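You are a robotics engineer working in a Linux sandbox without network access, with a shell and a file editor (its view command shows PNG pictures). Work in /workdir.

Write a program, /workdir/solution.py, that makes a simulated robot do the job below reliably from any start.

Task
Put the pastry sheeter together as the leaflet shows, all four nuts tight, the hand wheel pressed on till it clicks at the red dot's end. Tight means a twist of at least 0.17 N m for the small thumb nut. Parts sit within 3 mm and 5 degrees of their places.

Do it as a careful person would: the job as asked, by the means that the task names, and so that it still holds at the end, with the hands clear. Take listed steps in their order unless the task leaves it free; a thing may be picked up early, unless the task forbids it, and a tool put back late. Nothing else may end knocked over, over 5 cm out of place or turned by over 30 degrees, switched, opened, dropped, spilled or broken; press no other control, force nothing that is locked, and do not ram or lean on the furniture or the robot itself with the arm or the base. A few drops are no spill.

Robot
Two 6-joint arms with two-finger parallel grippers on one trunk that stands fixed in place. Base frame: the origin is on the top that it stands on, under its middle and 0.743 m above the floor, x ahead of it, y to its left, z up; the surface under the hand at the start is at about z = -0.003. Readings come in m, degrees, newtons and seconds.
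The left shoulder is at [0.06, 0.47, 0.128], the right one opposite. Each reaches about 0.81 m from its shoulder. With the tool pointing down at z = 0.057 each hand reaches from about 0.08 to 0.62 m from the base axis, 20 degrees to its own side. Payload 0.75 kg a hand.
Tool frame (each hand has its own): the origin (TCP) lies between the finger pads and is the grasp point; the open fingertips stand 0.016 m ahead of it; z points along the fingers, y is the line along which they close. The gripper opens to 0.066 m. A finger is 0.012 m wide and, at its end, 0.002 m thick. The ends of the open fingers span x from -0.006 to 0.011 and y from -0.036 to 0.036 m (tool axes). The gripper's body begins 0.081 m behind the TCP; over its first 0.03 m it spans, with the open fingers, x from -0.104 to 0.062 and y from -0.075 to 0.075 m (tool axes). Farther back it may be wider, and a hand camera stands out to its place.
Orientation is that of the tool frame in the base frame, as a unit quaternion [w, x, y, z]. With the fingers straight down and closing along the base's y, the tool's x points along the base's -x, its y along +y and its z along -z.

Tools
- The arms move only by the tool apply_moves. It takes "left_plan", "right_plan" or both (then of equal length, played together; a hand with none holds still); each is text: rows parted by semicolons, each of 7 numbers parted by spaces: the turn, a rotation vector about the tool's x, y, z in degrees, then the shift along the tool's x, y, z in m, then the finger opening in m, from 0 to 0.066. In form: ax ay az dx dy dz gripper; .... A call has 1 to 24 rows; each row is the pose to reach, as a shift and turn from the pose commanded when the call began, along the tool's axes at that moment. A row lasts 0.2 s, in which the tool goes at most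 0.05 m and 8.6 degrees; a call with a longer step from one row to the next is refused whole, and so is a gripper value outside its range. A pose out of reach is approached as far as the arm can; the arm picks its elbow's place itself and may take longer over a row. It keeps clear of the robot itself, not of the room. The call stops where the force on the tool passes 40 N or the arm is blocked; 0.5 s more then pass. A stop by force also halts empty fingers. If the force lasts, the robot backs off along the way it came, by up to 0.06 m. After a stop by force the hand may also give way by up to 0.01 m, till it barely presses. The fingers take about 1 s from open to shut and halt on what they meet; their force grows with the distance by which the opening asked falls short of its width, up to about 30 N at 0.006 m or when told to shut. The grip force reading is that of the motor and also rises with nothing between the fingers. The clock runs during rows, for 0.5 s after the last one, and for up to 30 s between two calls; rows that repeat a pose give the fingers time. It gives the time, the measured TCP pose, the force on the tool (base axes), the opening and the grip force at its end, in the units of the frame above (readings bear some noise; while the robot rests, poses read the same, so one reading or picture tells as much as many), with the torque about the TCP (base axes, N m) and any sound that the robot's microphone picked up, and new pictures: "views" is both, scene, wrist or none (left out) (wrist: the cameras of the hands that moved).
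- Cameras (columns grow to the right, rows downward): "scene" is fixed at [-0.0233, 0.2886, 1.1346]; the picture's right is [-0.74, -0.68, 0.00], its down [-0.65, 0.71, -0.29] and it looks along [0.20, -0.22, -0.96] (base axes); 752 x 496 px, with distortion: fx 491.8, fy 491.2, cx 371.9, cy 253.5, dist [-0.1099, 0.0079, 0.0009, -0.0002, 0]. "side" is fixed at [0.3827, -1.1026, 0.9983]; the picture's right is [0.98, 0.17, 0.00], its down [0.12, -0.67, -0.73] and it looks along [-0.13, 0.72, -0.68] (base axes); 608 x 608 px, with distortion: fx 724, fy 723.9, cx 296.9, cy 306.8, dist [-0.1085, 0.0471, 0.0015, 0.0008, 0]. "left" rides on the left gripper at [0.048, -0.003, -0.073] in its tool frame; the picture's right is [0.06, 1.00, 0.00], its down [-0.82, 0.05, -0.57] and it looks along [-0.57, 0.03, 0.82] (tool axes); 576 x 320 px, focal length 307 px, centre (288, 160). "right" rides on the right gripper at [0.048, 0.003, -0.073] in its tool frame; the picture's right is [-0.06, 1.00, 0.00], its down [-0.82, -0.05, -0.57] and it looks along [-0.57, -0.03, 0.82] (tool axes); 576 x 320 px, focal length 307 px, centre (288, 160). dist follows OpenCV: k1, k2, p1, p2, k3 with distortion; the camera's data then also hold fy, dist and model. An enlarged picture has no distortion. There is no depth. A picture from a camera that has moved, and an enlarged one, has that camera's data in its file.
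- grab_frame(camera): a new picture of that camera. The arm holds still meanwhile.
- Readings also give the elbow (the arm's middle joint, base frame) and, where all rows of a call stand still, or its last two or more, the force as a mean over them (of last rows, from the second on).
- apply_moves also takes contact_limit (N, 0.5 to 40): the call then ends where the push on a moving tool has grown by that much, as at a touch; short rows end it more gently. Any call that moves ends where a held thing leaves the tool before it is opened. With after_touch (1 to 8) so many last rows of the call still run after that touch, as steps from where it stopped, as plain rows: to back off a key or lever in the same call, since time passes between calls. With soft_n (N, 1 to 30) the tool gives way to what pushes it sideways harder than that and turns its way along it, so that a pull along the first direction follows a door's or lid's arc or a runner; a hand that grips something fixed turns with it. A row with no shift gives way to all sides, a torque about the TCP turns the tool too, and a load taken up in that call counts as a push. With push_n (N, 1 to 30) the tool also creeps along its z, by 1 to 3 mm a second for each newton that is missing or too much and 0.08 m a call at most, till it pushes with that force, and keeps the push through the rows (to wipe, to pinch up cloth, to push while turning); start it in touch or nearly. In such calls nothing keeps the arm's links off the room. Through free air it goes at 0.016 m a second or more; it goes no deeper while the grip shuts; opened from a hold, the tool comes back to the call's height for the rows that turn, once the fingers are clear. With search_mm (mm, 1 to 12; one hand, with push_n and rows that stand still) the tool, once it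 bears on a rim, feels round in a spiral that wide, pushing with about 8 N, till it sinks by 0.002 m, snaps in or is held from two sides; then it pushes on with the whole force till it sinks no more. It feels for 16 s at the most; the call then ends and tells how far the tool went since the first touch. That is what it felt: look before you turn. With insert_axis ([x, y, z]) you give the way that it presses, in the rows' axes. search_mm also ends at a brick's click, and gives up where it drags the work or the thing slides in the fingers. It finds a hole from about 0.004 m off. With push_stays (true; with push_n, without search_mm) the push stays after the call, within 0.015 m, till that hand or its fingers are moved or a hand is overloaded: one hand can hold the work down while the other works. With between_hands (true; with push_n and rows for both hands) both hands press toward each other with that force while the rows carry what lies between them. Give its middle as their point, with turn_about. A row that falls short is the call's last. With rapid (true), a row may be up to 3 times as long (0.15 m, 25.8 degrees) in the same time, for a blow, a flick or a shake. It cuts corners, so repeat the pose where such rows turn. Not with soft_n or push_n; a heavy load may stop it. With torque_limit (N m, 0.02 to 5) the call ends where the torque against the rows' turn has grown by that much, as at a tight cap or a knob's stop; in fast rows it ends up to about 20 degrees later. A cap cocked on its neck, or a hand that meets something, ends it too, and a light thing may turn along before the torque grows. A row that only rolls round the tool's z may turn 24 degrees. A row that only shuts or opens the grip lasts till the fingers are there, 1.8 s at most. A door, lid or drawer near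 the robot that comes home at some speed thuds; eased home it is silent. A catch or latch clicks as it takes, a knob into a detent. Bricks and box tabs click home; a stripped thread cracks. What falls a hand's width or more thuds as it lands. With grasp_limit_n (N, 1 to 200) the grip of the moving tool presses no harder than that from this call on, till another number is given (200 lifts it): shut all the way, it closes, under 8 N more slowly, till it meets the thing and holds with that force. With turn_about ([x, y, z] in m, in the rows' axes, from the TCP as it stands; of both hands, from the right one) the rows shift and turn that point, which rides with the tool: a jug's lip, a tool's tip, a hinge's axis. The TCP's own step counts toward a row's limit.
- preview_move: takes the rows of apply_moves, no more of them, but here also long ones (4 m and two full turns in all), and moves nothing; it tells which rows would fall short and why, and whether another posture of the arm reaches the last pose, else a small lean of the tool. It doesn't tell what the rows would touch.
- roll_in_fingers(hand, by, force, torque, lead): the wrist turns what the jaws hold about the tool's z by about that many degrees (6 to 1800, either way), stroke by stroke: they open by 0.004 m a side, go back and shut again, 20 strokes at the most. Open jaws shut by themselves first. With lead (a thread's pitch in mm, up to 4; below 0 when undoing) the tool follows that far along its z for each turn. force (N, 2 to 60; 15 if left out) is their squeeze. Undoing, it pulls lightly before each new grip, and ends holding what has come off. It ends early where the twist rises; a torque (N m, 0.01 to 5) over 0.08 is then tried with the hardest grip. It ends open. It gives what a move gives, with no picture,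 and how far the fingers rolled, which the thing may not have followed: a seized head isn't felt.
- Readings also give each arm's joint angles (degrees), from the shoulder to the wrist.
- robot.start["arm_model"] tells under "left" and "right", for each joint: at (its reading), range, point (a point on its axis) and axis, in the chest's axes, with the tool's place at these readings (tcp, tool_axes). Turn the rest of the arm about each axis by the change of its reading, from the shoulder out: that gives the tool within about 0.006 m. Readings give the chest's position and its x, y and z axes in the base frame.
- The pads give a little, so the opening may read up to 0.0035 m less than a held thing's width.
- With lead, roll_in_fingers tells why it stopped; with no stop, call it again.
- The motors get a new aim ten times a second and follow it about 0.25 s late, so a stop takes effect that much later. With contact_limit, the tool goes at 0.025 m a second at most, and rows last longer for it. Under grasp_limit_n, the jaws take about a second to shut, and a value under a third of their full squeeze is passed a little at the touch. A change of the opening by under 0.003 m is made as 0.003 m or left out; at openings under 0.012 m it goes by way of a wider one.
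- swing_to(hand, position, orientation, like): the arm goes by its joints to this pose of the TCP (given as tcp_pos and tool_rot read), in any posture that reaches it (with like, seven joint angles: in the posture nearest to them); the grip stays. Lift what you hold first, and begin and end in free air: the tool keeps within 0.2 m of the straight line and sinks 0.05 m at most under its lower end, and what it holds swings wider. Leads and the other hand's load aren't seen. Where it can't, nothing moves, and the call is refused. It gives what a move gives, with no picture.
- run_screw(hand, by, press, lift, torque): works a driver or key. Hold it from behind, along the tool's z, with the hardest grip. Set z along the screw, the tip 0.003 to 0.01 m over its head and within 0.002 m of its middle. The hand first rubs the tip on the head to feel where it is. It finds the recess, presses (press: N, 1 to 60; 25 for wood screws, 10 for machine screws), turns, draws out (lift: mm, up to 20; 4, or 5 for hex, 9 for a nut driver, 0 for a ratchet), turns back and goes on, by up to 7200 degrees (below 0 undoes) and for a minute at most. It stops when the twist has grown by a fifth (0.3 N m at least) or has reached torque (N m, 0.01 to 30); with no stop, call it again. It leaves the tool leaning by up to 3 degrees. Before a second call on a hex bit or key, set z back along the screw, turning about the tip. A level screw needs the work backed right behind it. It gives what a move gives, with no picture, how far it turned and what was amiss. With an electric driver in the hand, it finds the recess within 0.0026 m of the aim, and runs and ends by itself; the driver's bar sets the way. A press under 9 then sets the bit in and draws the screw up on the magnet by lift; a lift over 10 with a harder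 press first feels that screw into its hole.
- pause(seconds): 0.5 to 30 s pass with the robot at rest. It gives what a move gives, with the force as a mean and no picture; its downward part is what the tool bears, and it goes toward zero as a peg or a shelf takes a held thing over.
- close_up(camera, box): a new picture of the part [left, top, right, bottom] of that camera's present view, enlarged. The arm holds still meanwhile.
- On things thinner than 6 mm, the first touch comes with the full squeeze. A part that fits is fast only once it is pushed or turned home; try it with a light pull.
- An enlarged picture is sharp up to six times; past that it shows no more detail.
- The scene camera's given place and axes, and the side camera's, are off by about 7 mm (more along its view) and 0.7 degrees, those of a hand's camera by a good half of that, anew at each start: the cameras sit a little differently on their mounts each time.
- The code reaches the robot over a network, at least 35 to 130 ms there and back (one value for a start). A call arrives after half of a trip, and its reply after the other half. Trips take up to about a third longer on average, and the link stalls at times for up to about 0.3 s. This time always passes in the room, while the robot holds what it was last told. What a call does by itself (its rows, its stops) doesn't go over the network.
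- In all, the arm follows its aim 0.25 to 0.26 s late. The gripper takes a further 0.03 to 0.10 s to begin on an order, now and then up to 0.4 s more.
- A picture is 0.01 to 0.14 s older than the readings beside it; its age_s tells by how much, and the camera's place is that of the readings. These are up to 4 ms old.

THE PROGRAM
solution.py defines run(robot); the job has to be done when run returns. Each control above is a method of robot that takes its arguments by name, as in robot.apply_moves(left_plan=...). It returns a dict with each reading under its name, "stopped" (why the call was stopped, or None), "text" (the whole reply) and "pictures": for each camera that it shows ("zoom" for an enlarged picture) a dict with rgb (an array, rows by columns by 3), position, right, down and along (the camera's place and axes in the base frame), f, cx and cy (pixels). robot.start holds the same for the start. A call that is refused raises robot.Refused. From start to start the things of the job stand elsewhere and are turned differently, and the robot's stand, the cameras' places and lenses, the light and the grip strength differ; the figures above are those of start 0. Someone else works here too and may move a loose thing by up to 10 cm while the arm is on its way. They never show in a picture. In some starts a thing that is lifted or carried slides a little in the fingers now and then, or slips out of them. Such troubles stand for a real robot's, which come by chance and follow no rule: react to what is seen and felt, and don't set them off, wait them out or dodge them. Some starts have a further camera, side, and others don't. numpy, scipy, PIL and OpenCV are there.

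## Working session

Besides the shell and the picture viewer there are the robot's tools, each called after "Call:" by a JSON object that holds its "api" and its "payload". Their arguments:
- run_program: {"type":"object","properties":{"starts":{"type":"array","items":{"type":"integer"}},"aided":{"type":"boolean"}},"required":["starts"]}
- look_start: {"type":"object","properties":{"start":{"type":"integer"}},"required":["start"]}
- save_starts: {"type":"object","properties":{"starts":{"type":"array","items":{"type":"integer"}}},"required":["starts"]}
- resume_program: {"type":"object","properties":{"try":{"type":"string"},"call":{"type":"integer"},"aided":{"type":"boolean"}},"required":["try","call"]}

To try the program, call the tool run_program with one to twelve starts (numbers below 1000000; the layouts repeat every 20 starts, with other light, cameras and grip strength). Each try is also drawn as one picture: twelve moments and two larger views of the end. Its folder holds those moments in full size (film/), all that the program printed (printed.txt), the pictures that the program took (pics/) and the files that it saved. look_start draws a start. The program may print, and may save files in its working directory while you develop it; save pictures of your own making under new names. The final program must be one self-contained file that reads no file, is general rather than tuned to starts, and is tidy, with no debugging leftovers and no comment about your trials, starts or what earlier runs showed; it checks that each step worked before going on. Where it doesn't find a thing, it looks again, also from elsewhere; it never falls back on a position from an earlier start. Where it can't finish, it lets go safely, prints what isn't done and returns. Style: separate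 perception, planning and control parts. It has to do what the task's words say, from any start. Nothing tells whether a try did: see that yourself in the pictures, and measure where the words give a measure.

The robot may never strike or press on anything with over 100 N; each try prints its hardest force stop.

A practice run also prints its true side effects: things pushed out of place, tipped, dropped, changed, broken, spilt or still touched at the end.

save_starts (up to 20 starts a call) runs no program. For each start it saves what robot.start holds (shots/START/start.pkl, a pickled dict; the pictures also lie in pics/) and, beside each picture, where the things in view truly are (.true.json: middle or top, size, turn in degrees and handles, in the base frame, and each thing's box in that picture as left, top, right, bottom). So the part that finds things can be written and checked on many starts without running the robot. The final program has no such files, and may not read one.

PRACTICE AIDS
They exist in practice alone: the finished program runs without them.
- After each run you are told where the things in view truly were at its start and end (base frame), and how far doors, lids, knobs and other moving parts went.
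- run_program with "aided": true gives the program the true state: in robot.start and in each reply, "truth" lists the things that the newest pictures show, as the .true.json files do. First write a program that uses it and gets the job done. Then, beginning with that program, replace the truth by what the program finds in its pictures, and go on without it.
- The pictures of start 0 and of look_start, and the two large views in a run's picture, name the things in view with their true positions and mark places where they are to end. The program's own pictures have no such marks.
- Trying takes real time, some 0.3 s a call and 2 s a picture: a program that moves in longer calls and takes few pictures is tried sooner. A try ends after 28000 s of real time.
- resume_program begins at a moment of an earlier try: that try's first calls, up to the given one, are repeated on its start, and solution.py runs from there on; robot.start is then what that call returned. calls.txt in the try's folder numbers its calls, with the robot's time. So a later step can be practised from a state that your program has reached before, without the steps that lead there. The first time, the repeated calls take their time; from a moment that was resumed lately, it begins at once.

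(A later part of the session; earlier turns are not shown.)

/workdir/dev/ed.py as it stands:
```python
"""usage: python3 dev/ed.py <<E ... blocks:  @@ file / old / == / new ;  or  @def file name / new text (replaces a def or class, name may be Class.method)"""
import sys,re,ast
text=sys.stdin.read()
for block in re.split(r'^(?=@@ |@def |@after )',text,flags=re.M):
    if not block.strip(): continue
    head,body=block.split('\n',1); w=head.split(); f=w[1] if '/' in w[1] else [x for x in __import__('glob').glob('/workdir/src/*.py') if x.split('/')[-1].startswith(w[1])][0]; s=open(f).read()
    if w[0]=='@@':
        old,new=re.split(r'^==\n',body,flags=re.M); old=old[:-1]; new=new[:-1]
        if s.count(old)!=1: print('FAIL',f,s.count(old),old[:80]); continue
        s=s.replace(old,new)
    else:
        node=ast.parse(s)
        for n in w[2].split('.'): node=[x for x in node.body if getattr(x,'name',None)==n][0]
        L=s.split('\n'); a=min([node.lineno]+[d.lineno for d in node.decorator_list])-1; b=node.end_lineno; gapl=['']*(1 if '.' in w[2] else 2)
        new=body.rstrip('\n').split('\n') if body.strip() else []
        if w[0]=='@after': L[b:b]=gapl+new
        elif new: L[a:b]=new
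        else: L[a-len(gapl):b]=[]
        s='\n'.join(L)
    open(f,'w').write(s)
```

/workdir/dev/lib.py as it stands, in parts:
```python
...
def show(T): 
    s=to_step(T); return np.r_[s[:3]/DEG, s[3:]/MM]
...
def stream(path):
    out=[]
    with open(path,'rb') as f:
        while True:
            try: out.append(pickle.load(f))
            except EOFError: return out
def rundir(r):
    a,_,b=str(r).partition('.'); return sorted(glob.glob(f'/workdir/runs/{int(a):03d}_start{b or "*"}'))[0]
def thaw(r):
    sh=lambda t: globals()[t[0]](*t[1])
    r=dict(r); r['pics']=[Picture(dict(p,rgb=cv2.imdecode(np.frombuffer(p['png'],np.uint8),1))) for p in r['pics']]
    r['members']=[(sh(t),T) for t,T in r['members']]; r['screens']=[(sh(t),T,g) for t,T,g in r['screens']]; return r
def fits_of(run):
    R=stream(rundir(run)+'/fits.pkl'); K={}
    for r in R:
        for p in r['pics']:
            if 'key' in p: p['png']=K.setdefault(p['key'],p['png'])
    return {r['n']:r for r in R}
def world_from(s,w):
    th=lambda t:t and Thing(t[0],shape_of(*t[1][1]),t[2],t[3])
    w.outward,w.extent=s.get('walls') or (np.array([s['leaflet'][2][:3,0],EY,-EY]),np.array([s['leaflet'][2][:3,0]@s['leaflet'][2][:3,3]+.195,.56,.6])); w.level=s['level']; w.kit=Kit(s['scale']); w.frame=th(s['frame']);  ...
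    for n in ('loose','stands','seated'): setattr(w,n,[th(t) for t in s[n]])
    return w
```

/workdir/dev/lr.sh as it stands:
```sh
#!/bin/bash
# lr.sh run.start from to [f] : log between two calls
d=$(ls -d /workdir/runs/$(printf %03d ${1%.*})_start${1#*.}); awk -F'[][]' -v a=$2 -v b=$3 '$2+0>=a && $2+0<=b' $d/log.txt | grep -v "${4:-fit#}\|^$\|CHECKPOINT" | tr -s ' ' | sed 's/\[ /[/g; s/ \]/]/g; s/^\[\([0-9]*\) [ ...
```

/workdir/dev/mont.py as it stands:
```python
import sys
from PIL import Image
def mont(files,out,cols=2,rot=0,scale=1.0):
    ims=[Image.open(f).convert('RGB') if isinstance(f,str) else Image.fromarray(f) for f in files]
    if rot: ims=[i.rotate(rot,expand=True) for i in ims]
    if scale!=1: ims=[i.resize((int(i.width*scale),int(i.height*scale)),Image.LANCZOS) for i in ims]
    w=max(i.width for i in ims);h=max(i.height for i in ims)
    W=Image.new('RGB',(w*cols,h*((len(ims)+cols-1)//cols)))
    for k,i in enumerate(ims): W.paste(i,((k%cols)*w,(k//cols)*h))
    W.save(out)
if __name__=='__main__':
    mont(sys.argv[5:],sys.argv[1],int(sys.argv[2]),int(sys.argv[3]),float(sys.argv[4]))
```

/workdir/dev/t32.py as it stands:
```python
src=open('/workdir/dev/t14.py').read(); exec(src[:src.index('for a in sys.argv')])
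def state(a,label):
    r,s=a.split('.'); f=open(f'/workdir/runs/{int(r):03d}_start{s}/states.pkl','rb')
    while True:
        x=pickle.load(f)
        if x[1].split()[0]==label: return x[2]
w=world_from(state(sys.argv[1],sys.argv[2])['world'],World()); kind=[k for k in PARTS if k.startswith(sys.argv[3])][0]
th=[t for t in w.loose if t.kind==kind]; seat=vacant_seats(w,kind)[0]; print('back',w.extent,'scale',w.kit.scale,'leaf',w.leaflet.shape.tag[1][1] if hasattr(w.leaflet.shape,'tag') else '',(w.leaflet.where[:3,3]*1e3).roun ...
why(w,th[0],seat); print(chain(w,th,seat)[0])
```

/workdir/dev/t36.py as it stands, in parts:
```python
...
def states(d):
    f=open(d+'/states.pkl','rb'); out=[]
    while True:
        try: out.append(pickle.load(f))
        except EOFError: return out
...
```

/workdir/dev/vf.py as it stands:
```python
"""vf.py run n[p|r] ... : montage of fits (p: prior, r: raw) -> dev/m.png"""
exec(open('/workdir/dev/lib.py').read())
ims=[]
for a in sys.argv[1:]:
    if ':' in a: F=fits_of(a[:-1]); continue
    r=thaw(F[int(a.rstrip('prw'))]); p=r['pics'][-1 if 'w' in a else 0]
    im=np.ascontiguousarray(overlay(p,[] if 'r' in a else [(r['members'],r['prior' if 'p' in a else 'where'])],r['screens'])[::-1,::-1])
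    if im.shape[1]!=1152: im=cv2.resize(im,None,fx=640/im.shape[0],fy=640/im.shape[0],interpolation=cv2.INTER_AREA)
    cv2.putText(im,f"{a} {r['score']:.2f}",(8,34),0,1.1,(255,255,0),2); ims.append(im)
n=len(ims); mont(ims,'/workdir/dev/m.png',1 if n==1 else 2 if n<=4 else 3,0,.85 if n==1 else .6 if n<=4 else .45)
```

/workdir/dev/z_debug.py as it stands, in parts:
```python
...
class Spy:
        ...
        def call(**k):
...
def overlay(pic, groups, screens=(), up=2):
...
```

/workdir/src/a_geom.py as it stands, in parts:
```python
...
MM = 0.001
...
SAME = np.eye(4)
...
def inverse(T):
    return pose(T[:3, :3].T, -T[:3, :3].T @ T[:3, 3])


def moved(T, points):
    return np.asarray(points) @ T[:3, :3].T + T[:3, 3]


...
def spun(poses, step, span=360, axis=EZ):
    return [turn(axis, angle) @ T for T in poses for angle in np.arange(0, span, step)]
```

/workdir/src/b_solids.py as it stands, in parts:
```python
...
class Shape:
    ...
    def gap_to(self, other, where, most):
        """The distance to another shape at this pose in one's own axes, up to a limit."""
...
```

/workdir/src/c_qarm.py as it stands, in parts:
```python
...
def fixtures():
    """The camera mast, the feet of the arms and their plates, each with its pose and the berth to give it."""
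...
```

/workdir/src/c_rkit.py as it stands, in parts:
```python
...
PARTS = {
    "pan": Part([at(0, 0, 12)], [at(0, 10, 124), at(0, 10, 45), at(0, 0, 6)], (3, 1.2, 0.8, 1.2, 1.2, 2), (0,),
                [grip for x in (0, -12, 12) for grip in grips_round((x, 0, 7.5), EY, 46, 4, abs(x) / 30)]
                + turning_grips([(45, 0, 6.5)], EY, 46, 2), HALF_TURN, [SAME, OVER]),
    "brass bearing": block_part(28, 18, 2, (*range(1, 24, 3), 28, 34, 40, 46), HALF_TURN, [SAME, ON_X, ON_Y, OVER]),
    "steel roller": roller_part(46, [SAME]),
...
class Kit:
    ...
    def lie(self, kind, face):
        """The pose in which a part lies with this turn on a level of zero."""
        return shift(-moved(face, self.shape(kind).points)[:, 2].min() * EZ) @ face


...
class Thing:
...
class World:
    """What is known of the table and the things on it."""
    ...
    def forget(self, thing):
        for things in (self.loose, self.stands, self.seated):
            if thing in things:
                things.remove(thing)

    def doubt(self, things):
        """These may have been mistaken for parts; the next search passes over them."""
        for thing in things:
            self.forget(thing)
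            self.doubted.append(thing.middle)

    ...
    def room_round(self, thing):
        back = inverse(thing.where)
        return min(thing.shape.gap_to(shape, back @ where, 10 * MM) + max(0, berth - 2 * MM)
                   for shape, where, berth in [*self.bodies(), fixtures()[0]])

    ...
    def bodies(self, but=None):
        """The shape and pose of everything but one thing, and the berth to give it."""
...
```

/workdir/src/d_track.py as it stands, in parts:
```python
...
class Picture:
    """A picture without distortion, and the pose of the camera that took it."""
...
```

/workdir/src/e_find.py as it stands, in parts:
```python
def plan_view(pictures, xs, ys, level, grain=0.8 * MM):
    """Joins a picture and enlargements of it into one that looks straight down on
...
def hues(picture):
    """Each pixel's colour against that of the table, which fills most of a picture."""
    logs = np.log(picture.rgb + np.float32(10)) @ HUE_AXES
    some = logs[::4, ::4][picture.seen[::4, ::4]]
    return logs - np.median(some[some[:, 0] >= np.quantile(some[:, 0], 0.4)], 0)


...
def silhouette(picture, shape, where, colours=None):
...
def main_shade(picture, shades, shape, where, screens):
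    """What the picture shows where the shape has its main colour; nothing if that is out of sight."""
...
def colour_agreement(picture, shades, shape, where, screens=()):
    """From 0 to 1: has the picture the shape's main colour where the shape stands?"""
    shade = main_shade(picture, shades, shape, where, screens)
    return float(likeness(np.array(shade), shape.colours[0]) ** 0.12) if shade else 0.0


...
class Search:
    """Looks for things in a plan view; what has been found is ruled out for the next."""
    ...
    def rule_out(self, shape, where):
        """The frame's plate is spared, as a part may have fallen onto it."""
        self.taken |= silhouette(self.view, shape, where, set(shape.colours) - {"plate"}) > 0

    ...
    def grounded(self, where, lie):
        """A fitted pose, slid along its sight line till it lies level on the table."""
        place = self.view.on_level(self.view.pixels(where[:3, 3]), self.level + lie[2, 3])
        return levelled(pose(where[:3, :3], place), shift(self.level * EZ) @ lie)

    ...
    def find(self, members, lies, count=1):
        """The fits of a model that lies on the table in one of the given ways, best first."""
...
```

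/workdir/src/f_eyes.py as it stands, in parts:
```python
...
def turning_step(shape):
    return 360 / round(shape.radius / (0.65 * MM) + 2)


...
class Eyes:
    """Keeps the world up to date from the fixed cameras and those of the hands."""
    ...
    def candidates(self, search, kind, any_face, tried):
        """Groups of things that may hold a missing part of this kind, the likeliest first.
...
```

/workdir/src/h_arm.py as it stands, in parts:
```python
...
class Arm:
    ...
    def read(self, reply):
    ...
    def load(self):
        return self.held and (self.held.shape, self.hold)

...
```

```bash
cd /workdir && python3 dev/sm.py 57 | cut -c1-330; for d in runs/057_start*; do echo $d $(grep -o "IDENT .* face [1-9].*" $d/log.txt | grep -v "IDENT guard.*face 1\|IDENT wheel.*face 8" | cut -c1-70 | tr '\n' '|'); done; grep -v "fit#" runs/057_start91/log.txt | grep -i "roller" | cut -c1-170 | head -40
```

```text
start72 braR:12 T <345 brass bearing has slipped out of fingers> T braL:9 bluR:8 T bluL:8 T T T T T wheR:10
start76 <218 brass bearing has slipped out of fingers> braR:10 T braL:9 <366 steel roller has slipped out of fingers> bluR:8 T bluL:9 T <880 bar has slipped out of fingers> T T T <1392 nut has slipped out of fingers> nutL52:4
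start77 braR:10 T braL:9 bluR:9 T bluL:10 T guaL:12 T T
start78 <151 pan is not where it was> braR:8 T braL:8 bluL:10 T bluL:10 T T T T H
start79 T <258 brass bearing has slipped out of fingers> braR:8 braR:9 bluL38:19 bluR:9 T guaR:8 barR:9 wheR31:8
start80 braR:9 T braL:11 bluR:10 T bluL:9 T T T nutR:8 T nutL:12 H
start88 T braR:9 T braR:10 bluR:9 T bluL:8 blaR:8 T
start89 T braL30:8 braR:9 T <389 there is no free way for arm> T bluL30:10 <461 blue block is not where it was> bluR:11 T guaR:8 T H H H wheL30:15
start91 T braR:9 braR:9 bluR:10 bluR:8 <493 white roller has slipped out of fingers> <626 white rol> <1004 no white roller could be brought to its place>
start92 <236 brass bearing is not where it was> <260 brass bearing has slipped out of fingers> braR:8 T <338 brass bea> T <361 brass bea> braL:11 bluR:10 T bluL:8 T T nutR:8 T T nutL:9 wheR:8
runs/057_start72 IDENT brass bearing [ 370. -140.] face 2 [ 369. -141.] T[0.5 2.1 0.2 0|
runs/057_start76 IDENT nut [ 191. -158.] face 1 [ 192. -160.] T[-83.9 109.1 117.2 -33.2|
runs/057_start77
runs/057_start78
runs/057_start79
runs/057_start80
runs/057_start88
runs/057_start89
runs/057_start91
runs/057_start92 IDENT brass bearing [ 224. -153.] face 2 [ 226. -155.] T[-1.1 -1.1 0.|IDENT brass bearing [ 128. -149.] face 2 [ 127. -147.] T[0.5 0.6 0.2 0|
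[87 128s]  IDENT white roller [209. 293.] face 0 [209. 293.] T[ 1.8 -2.2  0.9 -0. ]
[335 439s] PLAN pick up: steel roller left lean 15 drop 0 span 0 at [0.14 0.3  0.01] 0.3s
[348 454s]  PICKED steel roller w=33.6/34.2 off [ 0.1  1.6 -0.4  0.1 -0.  -0.9]
[348 454s] PLAN seat: steel roller left lean 15 drop 0 span 0 at [0.   0.   0.04] 0.0s
[371 480s]  SEATED steel roller [-0.  -0.4  0.9  1.3  0.  -0.4] s=0.58 ok=1 T[ 1.7 -0.3 -0.4  0. ]
[372 481s] CHECKPOINT 372 4 steel roller MB 403
[480 598s] PLAN pick up: white roller left lean 0 drop 0 span 0 at [0.21 0.29 0.01] 0.1s
[493 618s] SETBACK the white roller has slipped out of the fingers
[514 637s]  IDENT white roller [550. -87.] NO
[520 643s]  IDENT white roller [551.   2.] NO
[526 650s]  IDENT white roller [485. -85.] NO
[549 679s]  IDENT white roller [ 504. -199.] NO
[563 702s]  IDENT white roller [-72. 284.] NO
[569 709s]  IDENT white roller [ 31. 290.] NO
[578 725s]  IDENT white roller [-1. 93.] NO
[587 739s]  IDENT white roller [295. -97.] NO
[615 794s]  IDENT white roller [215. 294.] face 0P [204. 293.] T[-1.5 -1.3  1.2  0.3]
[615 794s] PLAN pick up: white roller left lean 2 drop 0 span 0 at [0.2  0.29 0.01] 0.1s
[626 806s] SETBACK the white roller has slipped out of the fingers
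[647 826s]  IDENT white roller [502.  77.] NO
[654 836s]  IDENT white roller [502.   9.] NO
[660 841s]  IDENT white roller [503. -91.] NO
[673 864s]  IDENT white roller [220. 295.] NO
[696 890s]  IDENT white roller [762. 269.] NO
[716 939s]  IDENT white roller [-17. -74.] NO
[725 954s]  IDENT white roller [197. -55.] NO
[732 965s]  IDENT white roller [ 315. -100.] NO
[763 1022s]  IDENT white roller [209. 318.] NO
[780 1037s]  IDENT white roller [ 510. -103.] NO
[786 1042s]  IDENT white roller [ 509. -160.] NO
[811 1073s]  IDENT white roller [182. 182.] NO
[824 1098s]  IDENT white roller [ 1. 94.] NO
[833 1112s]  IDENT white roller [295. -95.] NO
[845 1132s]  IDENT white roller [513.   9.] NO
[863 1166s]  IDENT white roller [ 236. -506.] NO
[878 1193s]  IDENT white roller [209. 319.] NO
[895 1208s]  IDENT white roller [ 510. -103.] NO
[901 1213s]  IDENT white roller [ 503. -198.] NO
[924 1241s]  IDENT white roller [762. 269.] NO
[932 1252s]  IDENT white roller [199. 202.] NO
```

```bash
cd /workdir && dev/lr.sh 57.91 484 496 xxx | cut -c1-200; dev/lr.sh 57.91 618 628 xxx | cut -c1-200;  dev/lr.sh 57.91 661 673 xxx | cut -c1-130; ls runs/057_start91/pics | awk -F_ '$1>=486 && $1<=510' | tr '\n' ' '; sed -n 488,497p runs/057_start91/calls.txt | cut -c1-220
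```

```text
485 fit#513 white roller s=.77/.80 n=108 st=1.1 [0 .4 -.26 .19 -2.78 -.35]
487 fit#514 white roller s=.78/.80 n=103 st=1.0 [0 .3 -.36 .22 -2.53 -.39]
489 fit#515 white roller s=.86/.83 n=98 st=1.1 [0 .2 -.44 .25 -2.72 -.45]
491 fit#516 white roller s=.82/.84 n=96 st=1.1 [0 .27 -.38 .48 -2.72 -.42]
493 > apply_moves stopped in row 5 (left hand): the held thing left the tool; the commanded pose is now the measured one
493 SETBACK the white roller has slipped out of the fingers
618 fit#563 white roller s=.72/.73 n=107 st=.7 [-.04 1.61 .19 -1.38 -1.14 -.13]
620 fit#564 white roller s=.71/.71 n=103 st=.6 [-.02 1.67 .27 -.96 -1.04 -.48]
622 fit#565 white roller s=.76/.74 n=99 st=.7 [-.01 1.35 .15 -1.23 -1.18 -.34]
624 fit#566 white roller s=.75/.76 n=96 st=.7 [-.07 1.39 .16 -1.37 -1.19 -.2]
626 > apply_moves stopped in row 5 (left hand): the held thing left the tool; the commanded pose is now the measured one
626 SETBACK the white roller has slipped out of the fingers
666 fit#579 white roller s=.64/.61 n=253 st=4.4 [.01 -.03 1.27 2.17 1.84 -1.5]
666 fit#580 white roller s=.64/.61 n=252 st=5.0 [-.01 -.03 11.62 .44 13.04 -1.51]
666 fit#581 white roller s=.63/.60 n=251 st=5.5 [-0 -.38 1.38 -2.49 12.12 4.59]
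666 fit#582 white roller s=.64/.60 n=250 st=6.0 [-0 -.38 11.73 -4.29 14.29 4.57]
666 fit#583 white roller s=.64/.61 n=251 st=.0 [-.01 -.05 .03 .04 -.01 -.06]
666 fit#584 white roller s=.64/.62 n=252 st=.0 [0 -.05 .03 .05 -.02 -.08]
670 fit#585 white roller s=.73/.71 n=204 st=3.8 [0 -.49 -.2 .23 3.14 5.09]
670 fit#586 white roller s=.73/.71 n=204 st=3.8 [0 -.49 -.2 .21 3.15 5.09]
670 fit#587 white roller s=.73/.69 n=202 st=1.5 [.01 -.59 -.23 .67 2.78 -.12]
670 fit#588 white roller s=.73/.69 n=202 st=1.5 [.01 -.58 -.23 .66 2.79 -.09]
673 fit#589 white roller s=.60/.60 n=251 st=2.7 [-0 .33 .22 -.66 .82 3.9]
673 fit#590 white roller s=.60/.60 n=251 st=2.7 [-0 .33 .22 -.66 .82 3.9]
673 fit#591 white roller s=.60/.60 n=253 st=.5 [-.03 .55 .23 -.28 .63 -.22]
673 fit#592 white roller s=.60/.59 n=253 st=.4 [-.03 .51 .22 -.22 .61 -.12]
673 IDENT white roller [220 295] NO
487_left.json 487_left.png 488_zoom.json 488_zoom.png 489_right.json 489_right.png 490_zoom.json 490_zoom.png 492_right.json 492_right.png 493_zoom.json 493_zoom.png 495_right.json 495_right.png 496_zoom.json 496_zoom.png 498_right.json 498_right.png 499_zoom.json 499_zoom.png 502_right.json 502_right.png 503_zoom.json 503_zoom.png 505_right.json 505_right.png 506_zoom.json 506_zoom.png 508_right.json 508_right.png 509_zoom.json 509_zoom.png 488 613.7 s apply_moves
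489 613.8 s grab_frame
490 615.2 s apply_moves
491 615.2 s grab_frame
492 616.7 s apply_moves
493 618.3 s apply_moves
494 620.0 s apply_moves
495 620.9 s swing_to
496 622.7 s apply_moves
497 622.7 s grab_frame
```

View /workdir/runs/057_start91/film.png

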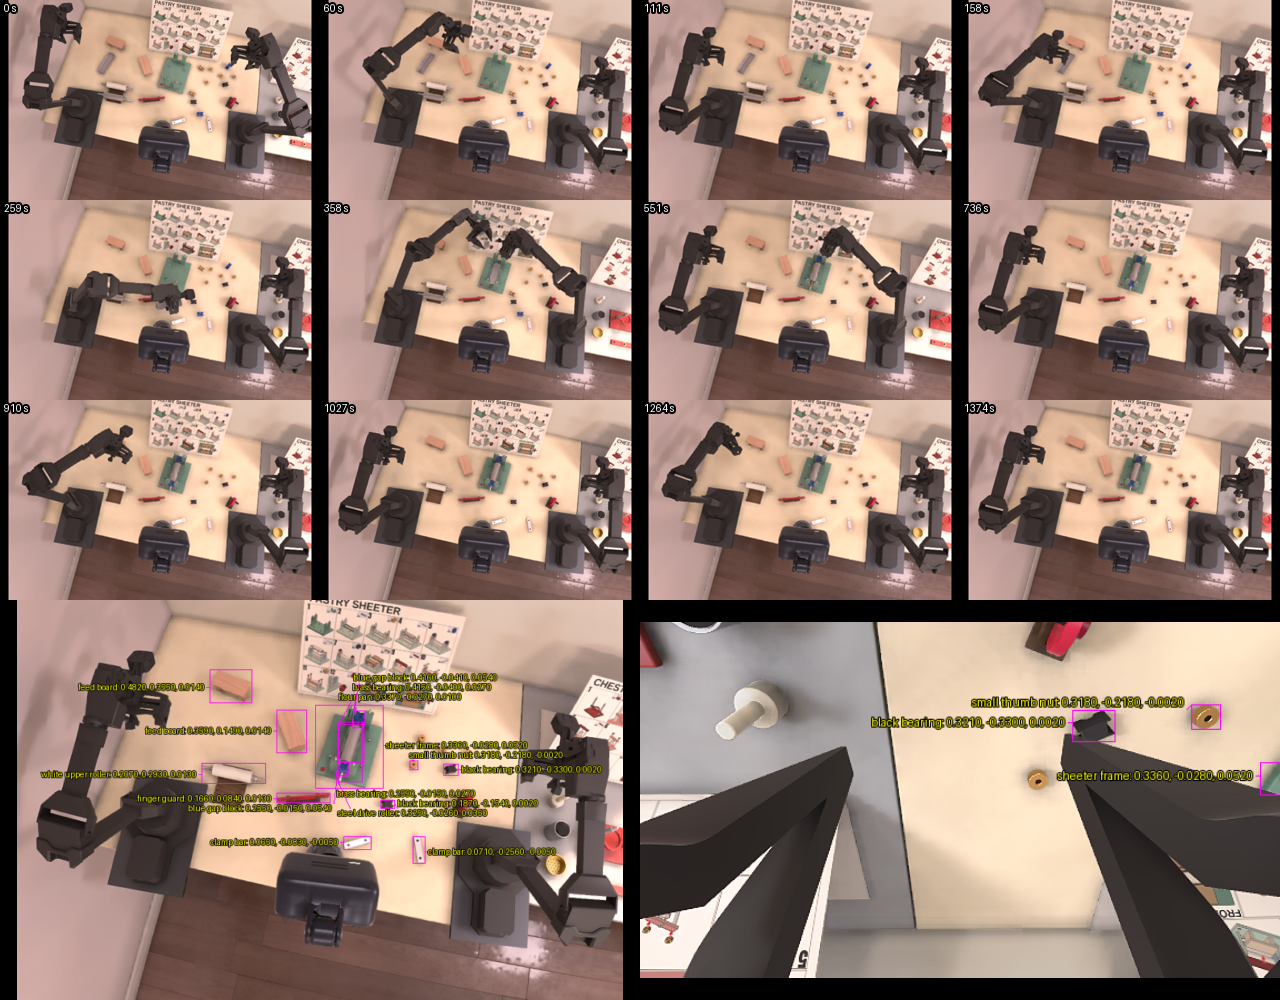

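```bash
cd /workdir && ls runs/057_start91; grep -n "class Spy" -A32 dev/z_debug.py | cut -c1-220; grep -h -B1 "roller has slipped" runs/0*/log.txt | cut -c1-120; grep -h "held thing left" runs/05[1-7]*/log.txt | grep -o "in row [0-9]*\|swing_to" | sort | uniq -c | sort -k1 -n -r | head -8
```

```text
calls.txt
end.pkl
end_scene.jpg
end_side.jpg
film
film.png
fits.pkl
log.txt
moves.pkl
pics
printed.txt
solution.py
states.pkl
10:class Spy:
11-    def __init__(s,robot): s.r=robot; s.start=robot.start; s.Refused=robot.Refused; D.truth=robot.start.get('truth')
12-    def __getattr__(s,n):
13-        def call(**k):
14-            try: r=getattr(s.r,n)(**k)
15-            except s.r.Refused as e: log('REFUSED',n,e); raise
16-            D.calls+=1; D.t=r.get('time_s',D.t)
17-            if r.get('truth'): D.truth=r['truth']
18-            extra=[l for l in r['text'].split('\n') if l.strip() and not l.startswith(('time_s','left_','right_','chest','truth','stops so far')) and 'joints allow' not in l]
19-            if n not in ('grab_frame','close_up') and (extra or r['stopped']): log('   >',n,' | '.join(extra)[:400],*([np.round(r[h+'_joint angles']) for h in HANDS] if re.search('leant|reach|blocked',r['text']) else 
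20-            if D.depth: log('    F',np.round(r[D.depth.hand+'_ft_force']),round(np.linalg.norm(D.depth.aim[:3,3]-r[D.depth.hand+'_tcp_pos'])/MM),np.round(r[D.depth.hand+'_tcp_pos'],4)/MM)
21-            return r
22-        return call
23-def overlay(pic, groups, screens=(), up=2):
24-    im = cv2.resize(pic.rgb, None, fx=up, fy=up, interpolation=cv2.INTER_CUBIC)
25-    for members, where in groups:
26-        p,t,rim = visible_edges(pic, members, where, screens)
27-        px,n = drawn(pic, where, p, t)
28-        for a,b,r in zip(px,n,rim):
29-            d=b[::-1]*(1,-1)*0.8
30-            cv2.line(im, tuple(((a*up-0.5-d)*16).astype(int)), tuple(((a*up-0.5+d)*16).astype(int)), (255,0,255) if r else (0,255,255), 1, cv2.LINE_AA, 4)
31-    return im
32-def save(name,im): cv2.imwrite(name+'.jpg',im[...,::-1],[cv2.IMWRITE_JPEG_QUALITY,85])
33-_shape_of,_hand_shape,_fingertips=shape_of,hand_shape,fingertips
34-def _tag(fn,name):
35-    def g(*a):
36-        s=fn(*a); s.tag=(name,tuple(x if isinstance(x,(str,int)) else float(x) for x in a)); return s
37-    return g
38-shape_of,hand_shape,fingertips=_tag(_shape_of,'shape_of'),_tag(_hand_shape,'hand_shape'),_tag(_fingertips,'fingertips')
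39-def pic_data(p):
40-    key=zlib.crc32(p.rgb); new=key not in D.keys; D.keys.add(key)
41-    c=p.camera; return dict(key=key,png=new and cv2.imencode('.jpg',p.rgb,[cv2.IMWRITE_JPEG_QUALITY,96,cv2.IMWRITE_JPEG_SAMPLING_FACTOR,cv2.IMWRITE_JPEG_SAMPLING_FACTOR_444])[1].tobytes(),f=p.f,cx=p.centre[0],cy=p.cen
42-finger_shape=_tag(finger_shape,'finger_shape')
[366 542s]    > apply_moves stopped in row 5 (left hand): the held thing left the tool; the commanded pose is now the me
[366 542s] SETBACK the steel roller has slipped out of the fingers
--
[493 618s]    > apply_moves stopped in row 5 (left hand): the held thing left the tool; the commanded pose is now the me
[493 618s] SETBACK the white roller has slipped out of the fingers
--
[626 806s]    > apply_moves stopped in row 5 (left hand): the held thing left the tool; the commanded pose is now the me
[626 806s] SETBACK the white roller has slipped out of the fingers
     21 in row 5
      7 in row 6
      5 in row 10
      2 in row 9
      2 in row 4
      2 in row 24
      1 in row 8
      1 in row 7
```

```bash
cd /workdir && cat src/h_arm.py; python3 dev/vf.py 57.91: 516 566 583 587
```

```text
# =============================================================================
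# Control
# =============================================================================

LEASH = 0.07    # the robot drops a command that lies much farther than this from its tool


class Setback(Exception):
    """A step did not work; it may be worth another go."""


class Knock(Setback):
    """An arm has met something on its way."""


class Askew(Setback):
    """A part does not sit in the fingers as it was thought to."""


class Lag:
    """Learns by how much each joint must be over-commanded against weight and friction."""

    def __init__(self):
        self.factors = np.array([(0, 0, 0.24, 0), (0, -0.14, 0.1, 0.08), (0, -0.16, 0.25, 0.08),
                                 (0, -0.8, 0.2, 0), (0, -0.5, 0.15, 0), (0, 0, 0.42, 0)])
        self.covariance = np.tile(np.diag([0.15, 0.02, 0.06, 0.012]) ** 2, (6, 1, 1))

    @staticmethod
    def terms(torques, senses):
        return np.c_[np.ones(6), torques, senses, senses * np.abs(torques)]

    def expected(self, torques, senses):
        return (self.terms(torques, senses) * self.factors).sum(1)

    def forget(self, degrees):
        self.covariance[:, 0, 0] += degrees ** 2

    def learn(self, torques, senses, lags):
        misses = np.clip(lags - self.expected(torques, senses), -1, 1) * (senses != 0)
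        for joint in np.flatnonzero(misses):
            terms = self.terms(torques, senses)[joint]
            gain = self.covariance[joint] @ terms
            variance = terms @ gain + 0.15 ** 2
            self.factors[joint] += gain * misses[joint] / variance
            self.covariance[joint] -= np.outer(gain, gain) / variance


class Arm:
    """One arm: where its tool truly is, and moves that get it where it is wanted."""

    def __init__(self, robot, hand):
        self.robot, self.hand = robot, hand
        self.offsets, self.flex = np.zeros(6), np.zeros(6)
        self.lag = Lag()
        self.held = self.grip = self.hold = None    # the thing in the fingers; hold is its pose in the tool
        self.clicks = 0
        self.read(robot.start)
        self.aim, self.aim_known, self.opening = self.told, False, WIDEST
        self.mount = inverse(self.told) @ Picture(robot.start["pictures"][hand]).told

    def read(self, reply):
        w, x, y, z = reply[f"{self.hand}_tool_rot"]
        self.told = pose(Rotation.from_quat([x, y, z, w]).as_matrix(), reply[f"{self.hand}_tcp_pos"])
        self.readings = joints_for(self.hand, self.told)
        self.torques = gravity_torques(self.hand, self.readings)
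        self.width = reply[f"{self.hand}_gripper_width"]
        self.force = np.array(reply[f"{self.hand}_ft_force"])
        self.clicks += len(re.findall(r"heard:.*(click|snap)", reply["text"]))
        return reply

    @property
    def joints(self):
        return self.readings + self.offsets + self.flex * self.torques

    @property
    def tool(self):
        return forward(self.hand, self.joints)

    @property
    def load(self):
        return self.held and (self.held.shape, self.hold)

    def bodies(self, tool=None, berth=0.02):
        """The arm as an obstacle for the other one."""
        tool = self.tool if tool is None else tool
        return [(hand_at(self.width), tool, berth), (arm_shape(self.hand, joints_for(self.hand, tool)), SAME, berth)]

    def swing(self, aim):
        x, y, z, w = Rotation.from_matrix(aim[:3, :3]).as_quat().tolist()
        like = np.insert(joints_for(self.hand, aim), 2, 0).tolist()
        try:
            reply = self.robot.swing_to(hand=self.hand, position=aim[:3, 3].tolist(), orientation=[w, x, y, z], like=like)
        except self.robot.Refused:
            return
        self.aim, self.aim_known = (self.told, False) if self.read(reply)["stopped"] else (aim, True)

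    def send(self, aims, **options):
        """Commands these poses as rows; gives why the arm stopped early, if it did."""
        rows, last = [], self.aim
        for aim in aims:
            count = int(max(np.divide(gap(last, aim), (0.048, 8.3)))) + 1
            rows += [between(last, aim, (index + 1) / count) for index in range(count)]
            last = aim
        for first in range(0, len(rows), 24):
            batch = rows[first:first + 24]
            steps = [to_step(inverse(self.aim) @ aim) / (DEG, DEG, DEG, 1, 1, 1) for aim in batch]
            plan = "; ".join(" ".join(f"{value:.6f}" for value in (*step, self.opening)) for step in steps)
            reply = self.read(self.robot.apply_moves(**{f"{self.hand}_plan": plan}, **options))
            stopped = reply["stopped"] or ("out of reach" if "out of reach" in reply["text"] else None)
            self.aim = batch[-1]
            if gap(self.aim, self.told)[0] > 0.8 * LEASH and np.linalg.norm(self.force) < 8:
                stopped = stopped or "the command was dropped"
            if stopped:
                self.lose_aim()
            self.check_load()
            if stopped:
                return stopped
        return None

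    def check_load(self):
        if self.held and self.width < max(self.grip.width - 6 * MM, 0.3 * MM):
            kind, self.held = self.held.kind, None
            raise Setback(f"the {kind} has slipped out of the fingers")

    def lose_aim(self):
        self.aim = forward(self.hand, self.readings + self.lag.expected(self.torques, np.zeros(6)))
        self.aim_known = False
        self.lag.forget(0.5)

    def follow(self, path, touching=False, **options):
        """Goes through true joint angles, one set a row."""
        start, aims = self.joints, []
        for before, joints in zip([start] + path, path):
            senses = np.sign(joints - before) * (np.abs(joints - before) * len(path) > 0.06)
            torques = gravity_torques(self.hand, joints)
            aimed = joints - self.offsets - self.flex * torques + self.lag.expected(torques, senses)
            aims.append(forward(self.hand, np.clip(aimed, LOWEST + 0.5, HIGHEST - 0.5)))
        stopped = self.send(aims + aims[-1:], **options)
        self.lag.forget(min(0.015 + 0.002 * np.abs(path[-1] - start).max(), 0.08))
        if not (stopped or touching):
            self.lag.learn(torques, senses, aimed - self.readings)
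        return stopped

    def move(self, *tools, pace=0.015, **options):
        """Takes the tool along straight lines through these poses."""
        path, last = [], self.tool
        for tool in tools:
            count = int(max(np.divide(gap(last, tool), (pace, 7)))) + 1
            path += [between(last, tool, (index + 1) / count) for index in range(count)]
            last = tool
        return self.follow([joints_for(self.hand, T) for T in path], **options)

    def settle(self, tool, tolerance=1.0 * MM, tries=4):
        """Moves till the readings say that the tool is there."""
        for _ in range(tries):
            far, degrees = gap(self.tool, tool)
            if far < tolerance and degrees < 1:
                return
            self.move(tool)

    def press(self, direction, force, farthest):
        """Presses on in a direction ever harder, till there is a click, this force or this much way; then eases off.

        What lies beyond the leash is given in one push."""
        start, excess = self.tool, yielding(self.hand, self.joints, force)
        lasting = min(1, LEASH / gap(start, forward(self.hand, self.joints + excess))[0])
        rise = 2.5 / np.linalg.norm(force)
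        for share in [*np.arange(rise, lasting, rise), 1]:
            gone = (self.tool - start)[:3, 3] @ direction
            if self.clicks or gone > farthest or np.linalg.norm(self.force) > 34:
                break
            if self.follow([joints_for(self.hand, shift((gone + MM) * direction) @ start) + share * excess], True):
                break
        self.send([self.aim])
        self.follow([self.joints], True)

    def travel(self, room, goal):
        """Goes to a pose round everything that stands in the way."""
        if not self.aim_known:
            self.swing(self.aim)
        for effort in ((30, 12 * MM), (120, 6 * MM), (200, 1 * MM)):
            postures = route(room, self.hand, self.tool, goal, max(self.width, self.opening), self.load, *effort)
            if postures is not None:
                break
        else:
            raise Setback("there is no free way for the arm")
        path = [self.joints]
        for joints in postures:
            path += joint_steps(self.hand, path[-1], joints, 0.025 if self.held else 0.035)
            path.insert(-1, 0.3 * path[-2] + 0.7 * joints)
        if self.follow(path[1:]):
            raise Knock("the arm was stopped on its way")

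    def set_fingers(self, opening):
        self.opening = opening
        self.send([self.aim] * 2)
        self.lag.forget(0.08)

    def let_go(self, by):
        self.set_fingers(wider(self.width, by + 2 * MM))
        self.held = None
```

View /workdir/dev/m.png

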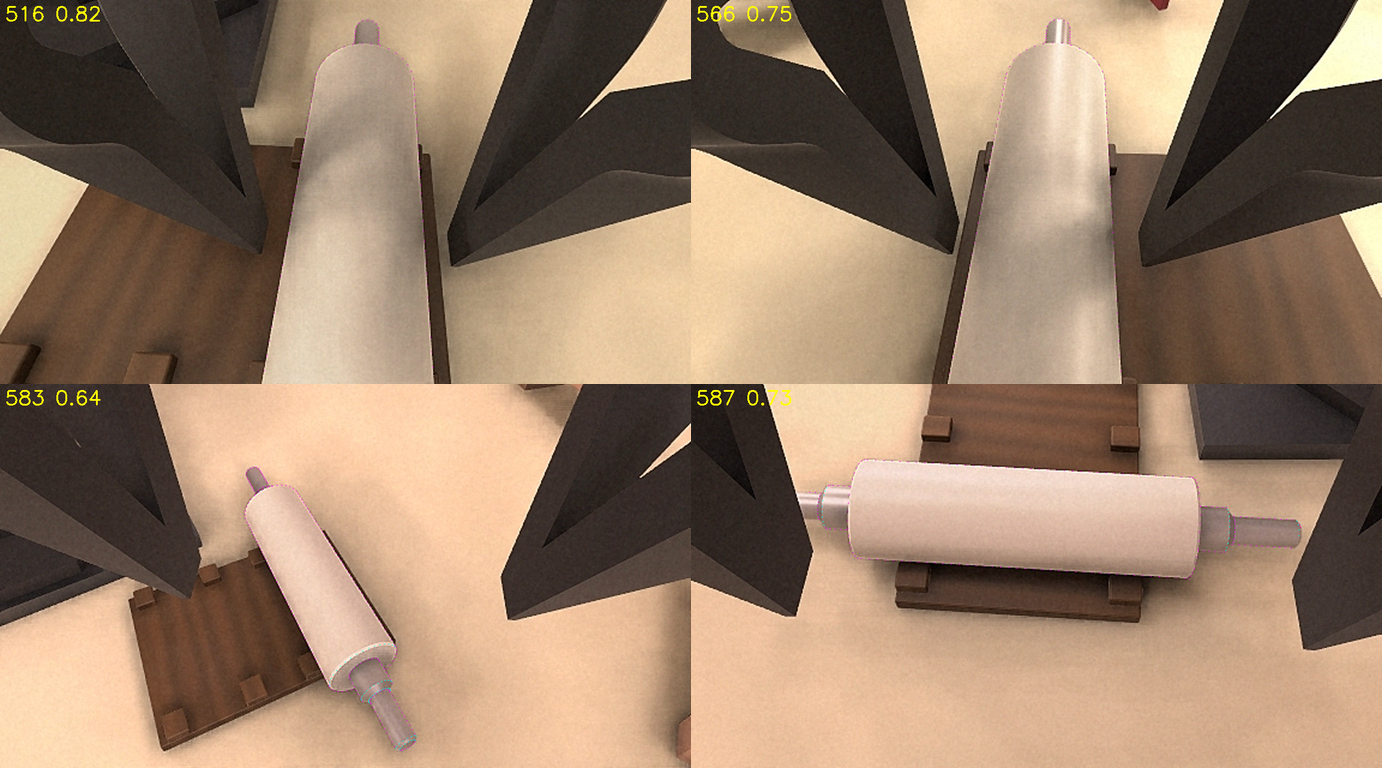

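```bash
cd /workdir && sed -n 1,6p dev/t42.py | cut -c1-260; cat > dev/t50.py <<'E'
exec(open('/workdir/dev/lib.py').read())
run=sys.argv[1]; S=[s for s in stream(rundir(run)+'/states.pkl') if s[1].split()[0]==sys.argv[2]][0]
w=world_from([x for x in S if isinstance(x,dict) and 'level' in x][0],World()); F=fits_of(run)
print([(t.kind,show(t.where)) for t in w.stands],w.level, w.leaflet and show(w.leaflet.where))
for n in sys.argv[3:]:
    r=thaw(F[int(n)]); th=Thing(F[int(n)]['members'][0][0][1][0],r['members'][0][0],r['where']); p=r['pics'][0]
    print(n,th.middle/MM,'room',w.room_round(th)/MM,'col',colour_agreement(p,hues(p),th.shape,th.where,r['screens']),np.array(main_shade(p,hues(p),th.shape,th.where,r['screens'])))
E
python3 dev/t50.py 57.91 6 579 583 584 585 587 588 591 592 566; grep -n "def gap_to" -A14 src/b_solids.py
```

```text
src=open('/workdir/dev/t32.py').read(); exec(src[:src.index('w=world_from')])
for a in sys.argv[1:]:
    run,label,kind=a.split(':'); w=world_from(state(run,label)['world'],World()); kind=[k for k in PARTS if k.startswith(kind)][0]
    seat=vacant_seats(w,kind)[0]; starts=[(t,t.where) for t in w.loose if t.kind==kind]; print(a,'frame',(w.frame.middle*1e3).round()); last=None
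    for _ in range(8):
        t0=time.time(); c=next_step(w,starts,seat); T=c.tool(w); t1=time.time()
183:    def gap_to(self, other, where, most):
184-        """The distance to another shape at this pose in one's own axes, up to a limit."""
185-        if np.linalg.norm(moved(where, other.middle) - self.middle) > self.radius + other.radius + most:
186-            return most
187-        return min(self.nearest(moved(where, other.points), most),
188-                   other.nearest(moved(inverse(where), self.points), most))
189-
190-Traceback (most recent call last):
  File "/workdir/dev/t50.py", line 3, in <module>
    w=world_from([x for x in S if isinstance(x,dict) and 'level' in x][0],World()); F=fits_of(run)
                 ~~~~~~~~~~~~~~~~~~~~~~~~~~~~~~~~~~~~~~~~~~~~~~~~~~~~~^^^
IndexError: list index out of range
```

```bash
cd /workdir && sed -i 's/^run=sys.argv\[1\].*/run=sys.argv[1]/; s/^w=world_from(\[x.*\[0\],World())/w=world_from(state(run,sys.argv[2])["world"],World())/' dev/t50.py && sed -i "1s|.*|src=open('/workdir/dev/t32.py').read(); exec(src[:src.index('w=world_from')])|" dev/t50.py && python3 dev/t50.py 57.91 6 579 583 584 585 587 588 591 592 566
```

```text
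[('roller rest', array([ -0.  ,  -0.  , -92.28, 177.38, 295.07,  -7.75])), ('guard holder', array([  0.  ,   0.  , 104.88, 166.87,  83.28,  -7.75])), ('wheel stand', array([  -0.  ,   -0.  , -113.34,  218.03, -365.97,   -7.75]))] -0.007754782357055595 [  0.     0.    -0.57 578.66 -63.54  -7.75]
579 [205.2  294.11  14.28] room -3.779887107820349 col 0.9609464850390802 [ 0.02 -0.03 -0.08]
583 [205.22 294.14  14.22] room -3.8439947431023676 col 0.9609464850390802 [ 0.02 -0.03 -0.08]
584 [205.23 294.16  14.19] room -3.8730516526329706 col 0.9609464850390802 [ 0.02 -0.03 -0.08]
585 [202.36 295.02  13.88] room -5.914895369214318 col 0.9759056582475629 [ 0.04 -0.02 -0.08]
587 [202.49 295.    14.1 ] room -5.817717186530279 col 0.9761699667675598 [ 0.04 -0.02 -0.08]
588 [202.49 295.    14.1 ] room -5.816421439806659 col 0.9761699667675598 [ 0.04 -0.02 -0.08]
591 [201.84 294.77  13.88] room -5.873866929389338 col 0.9347410455599873 [ 0.03 -0.05 -0.09]
592 [201.86 294.83  13.98] room -5.803218345207757 col 0.930646014462664 [ 0.03 -0.05 -0.09]
566 [205.22 291.46  13.89] room -3.5791649049257552 col 0.9415020380872504 [-0.08 -0.02 -0.08]
```

```bash
cd /workdir && grep -n "points" src/b_solids.py | head -20; sed -n 172,182p src/b_solids.py; grep -n "has_room_for\|room_round" src/*.py dev/z_debug.py | cut -c1-150; ls runs/057_start91/pics | awk -F_ '$1>=300 && $1<=345 && /png/' | tr '\n' ' '; grep -n "IDENT" dev/z_debug.py | cut -c1-260; awk '$1>=493 && $1<=516 {printf "%s:%s ", $1, $4}' runs/057_start91/calls.txt
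```

```text
115:        points = np.vstack([every, self.edges[self.edges[:, 13] == 0, :3]])
116:        self.points = points[np.unique(points // (3 * MM), axis=0, return_index=True)[1]]
130:    def crossings(self, points, eye, grown=0.0):
131:        """Which sight lines from points to the eye pass through which solids, and
133:        way = eye - points
140:        height = np.einsum("npk,nk->np", normals, points[line]) + self.planes[solid, :, 3] - grown
148:    def hides(self, points, eye, grown=0.0, owner=None):
149:        line, solid, _ = self.crossings(points, eye, grown)
150:        hidden = np.zeros(len(points), bool)
155:        """The edge points that an eye sees, their tangents, and which are silhouettes."""
169:        points = e[:, 0:3] + radius * np.where(rim[:, None], grazing, bisector)
170:        free = ~self.hides(points, eye, -0.05 * MM, self.owner[shown]) & (ratio[:, 0] < 1)
171:        return points[free], tangent[free], rim[free]
173:    def distance(self, points):
176:        heights = planes[:, :3] @ points.T + planes[:, 3:]
177:        return heights.reshape(MOST_PLANES, -1, len(points)).max(0).min(0)
179:    def nearest(self, points, most):
180:        near = points[((points > self.low - most) & (points < self.high + most)).all(1)]
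187:        return min(self.nearest(moved(where, other.points), most),
188:                   other.nearest(moved(inverse(where), self.points), most))

    def distance(self, points):
        """A lower bound of each point's distance from the shape; below zero inside."""
        planes = self.planes.transpose(1, 0, 2).reshape(-1, 4)
        heights = planes[:, :3] @ points.T + planes[:, 3:]
        return heights.reshape(MOST_PLANES, -1, len(points)).max(0).min(0)

    def nearest(self, points, most):
        near = points[((points > self.low - most) & (points < self.high + most)).all(1)]
        return min(most, self.distance(near).min()) if len(near) else most

src/c_rkit.py:228:    def has_room_for(self, thing, error):
src/c_rkit.py:230:        return self.room_round(thing) > -error and moved(thing.where, thing.shape.points)[:, 2].min() > self.level - error
src/c_rkit.py:232:    def room_round(self, thing):
src/f_eyes.py:193:            if is_new and world.has_room_for(thing, 12 * MM):
src/f_eyes.py:242:                            if self.world.room_round(option) < 4 * MM]
src/f_eyes.py:249:                sure = certainty(fit, wide, option.shape, screens) * self.world.has_room_for(option, 5 * MM)
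300_zoom.png 302_right.png 303_zoom.png 305_right.png 306_zoom.png 311_zoom.png 317_right.png 320_right.png 322_right.png 324_right.png 326_right.png 329_right.png 331_right.png 333_left.png 334_zoom.png 335_right.png 336_zoom.png 338_right.png 339_zoom.png 341_right.png 342_zoom.png 344_right.png 345_zoom.png 56:trace(Job,'inspect',lambda r,s,things:f' IDENT {things[0].kind} {(things[0].middle[:2]*1000).round()} '+(f'face {face_of(r[0])}{"P"*r[0].propped} {(r[0].middle[:2]*1000).round()} {vs_truth(s.world,r[0],inverse(s.world.frame.where)@r[0].where)}' if r else 'N
493:apply_moves 494:apply_moves 495:swing_to 496:apply_moves 497:grab_frame 498:apply_moves 499:grab_frame 500:close_up 501:close_up 502:close_up 503:close_up 504:close_up 505:close_up 506:close_up 507:close_up 508:close_up 509:apply_moves 510:grab_frame 511:close_up 512:apply_moves 513:grab_frame 514:close_up 515:apply_moves 516:grab_frame 
```

```bash
cd /workdir && python3 dev/ed.py <<'E'
@def c_rkit World.has_room_for
    def has_room_for(self, thing, error):
        """Whether a thing, seen with this error, can truly be there and is not one that is known already."""
        height = moved(thing.where, thing.shape.points)[:, 2].min() - self.level
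        return min(self.room_round(thing), height) > -error and all(
            np.linalg.norm(moved(where, shape.middle) - thing.middle) > 9 * MM
            for shape, where, _ in self.bodies() if shape is thing.shape)
@def c_rkit World.room_round
    def room_round(self, thing):
        """The gap to a thing's neighbours, which are given the benefit of the doubt."""
        back = inverse(thing.where)
        return min(thing.shape.gap_to(shape, back @ where, 10 * MM) + min(2 * berth, 4 * MM)
                   for shape, where, berth in [*self.bodies(), fixtures()[0]])
@@ f_eyes
                            if self.world.room_round(option) < 4 * MM]
==
                            if self.world.room_round(option) < 6 * MM]
@@ e_find
        """The frame's plate is spared, as a part may have fallen onto it."""
        self.taken |= silhouette(self.view, shape, where, set(shape.colours) - {"plate"}) > 0
==
        """The stands and the frame's plate are spared, as a part may have fallen onto them."""
        self.taken |= silhouette(self.view, shape, where, set(shape.colours) - {"brown", "plate"}) > 0
@@ e_find
        if own in (colours or shape.colours) and moved(inverse(picture.camera), corners)[:, 2].min() > 0.01:
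==
        if (colours is None or own in colours) and moved(inverse(picture.camera), corners)[:, 2].min() > 0.01:
E
sed -n 101,137p src/c_parts.py
cat > dev/t51.py <<'E'
"""near survey offline: run label kind call..."""
src=open('/workdir/dev/t32.py').read(); exec(src[:src.index('w=world_from')])
run,label,kind=sys.argv[1:4]; w=world_from(state(run,label)["world"],World()); kind=[k for k in PARTS if k.startswith(kind)][0]
calls=[l.split() for l in open(rundir(run)+'/calls.txt')]; pc=[int(c[0]) for c in calls if c[3] in('grab_frame','close_up')]
gone=[t for t in w.loose if t.kind==kind]; [w.forget(t) for t in gone]
for c in map(int,sys.argv[4:]):
    f=glob.glob(rundir(run)+f'/pics/{pc.index(c)+1:03d}_*.png')
    if not f: print(c,'no picture'); continue
    j=json.load(open(f[0][:-3]+'json')); p=Picture(dict(j,rgb=np.array(Image.open(f[0]).convert('RGB'))))
    pt=gone[0].middle; s=Search(plan_view([p],*(pt[:2,None]+(-.17,.17)),w.level),w.level)
    for shape,where,_ in w.bodies()+list(fixtures()): s.rule_out(shape,where)
    e=Eyes.__new__(Eyes); e.world=w
    print(c,f[0][-14:],pt/MM,[(t[0].middle/MM).round() for t in e.candidates(s,kind,True,[])])
E
python3 dev/t51.py 57.91 6 whi 497 630 610 665
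```

```text
def leaflet_solids():
    """The leaflet leans back along x; the lower part of its printed grid serves as marks."""
    up, face = np.array([0.53, 0, 0.848]), np.array([-0.848, 0, 0.53])
    rules = [line(h * up - 209 * EY, h * up + 209 * EY, face) for h in (8, 90)]
    rules += [line(y * EY + 8 * up, y * EY + 90 * up, face) for y in (-209, -84, 42, 126, 209)]
    rules += [line(y * EY + 90 * up, y * EY + 178 * up, face) for y in (-209, -126, -42, 42, 126, 209)]
    corners = [y * EY + h * up + x * EX for y in (-218, 218) for h, x in ((0, 0), (298, 0), (0, 120))]
    return [polyhedron(corners, "white", 0.01, 8)], rules


SOLIDS = {
    "frame": frame_solids,
    "pan": pan_solids,
    "brass bearing": lambda: block_solids(18, True, False, "brass"),
    "steel roller": lambda: roller_solids(118, "steel"),
    "long end": lambda: ([cylinder((101, 0, 0), (118, 0, 0), 5, "steel", taper=1.2)], []),
    "short end": lambda: ([cylinder((96.5, 0, 0), (98, 0, 0), 5, "steel", taper=1.2)], []),
    "blue block": lambda: block_solids(39, True, True, "blue"),
    "white roller": lambda: roller_solids(98, "white"),
    "black bearing": lambda: block_solids(24.4, False, True, "black"),
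    "board": board_solids,
    "guard": guard_solids,
    "bar": bar_solids,
    "nut": nut_solids,
    "wheel": wheel_solids,
    "roller rest": roller_rest_solids,
    "guard holder": guard_holder_solids,
    "wheel stand": wheel_stand_solids,
    "leaflet": leaflet_solids,
}


@functools.lru_cache(maxsize=None)
def shape_of(kind, scale):
    return Shape(*SOLIDS[kind](), scale)


497 no picture
630 no picture
610 /348_right.png [209.06 292.65  14.35] [array([264., 310.,   9.])]
665 s/380_left.png [209.06 292.65  14.35] []
```

```bash
cd /workdir && cat >> dev/t51.py <<'E'
    sh=w.kit.shape(kind); lie=w.kit.lie(kind,PARTS[kind].faces[0]); fits=s.find([(sh,SAME)],spun([lie],turning_step(sh),180),1)
    print('   ',[(round(f.score,2),(f.where[:3,3]/MM).round().tolist(),round(w.room_round(Thing(kind,sh,s.grounded(f.where,lie)))/MM,1)) for f in fits[:3]])
    im=s.view.rgb.copy(); im[s.taken]//=2; IM=globals().setdefault('IM',[]); IM+=[p.rgb,overlay(s.view,[([(sh,SAME)],f.where) for f in fits[:1]],up=1,img=im)]
mont(IM,'/workdir/dev/m.png',2,0,.8)
E
python3 dev/t51.py 57.91 6 whi 610 665
```

```text
610 /348_right.png [209.06 292.65  14.35] [array([264., 310.,   9.])]
    [(np.float64(0.2), [265.0, 318.0, 5.0], 11.0), (np.float64(0.15), [295.0, 219.0, 6.0], np.float64(-2.9)), (np.float64(0.13), [298.0, 163.0, 7.0], np.float64(3.6))]
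665 s/380_left.png [209.06 292.65  14.35] []
    [(np.float64(0.19), [122.0, 256.0, 9.0], np.float64(-6.6)), (np.float64(0.14), [221.0, 260.0, 9.0], np.float64(-6.9)), (np.float64(0.08), [123.0, 318.0, 7.0], np.float64(-8.1))]
```

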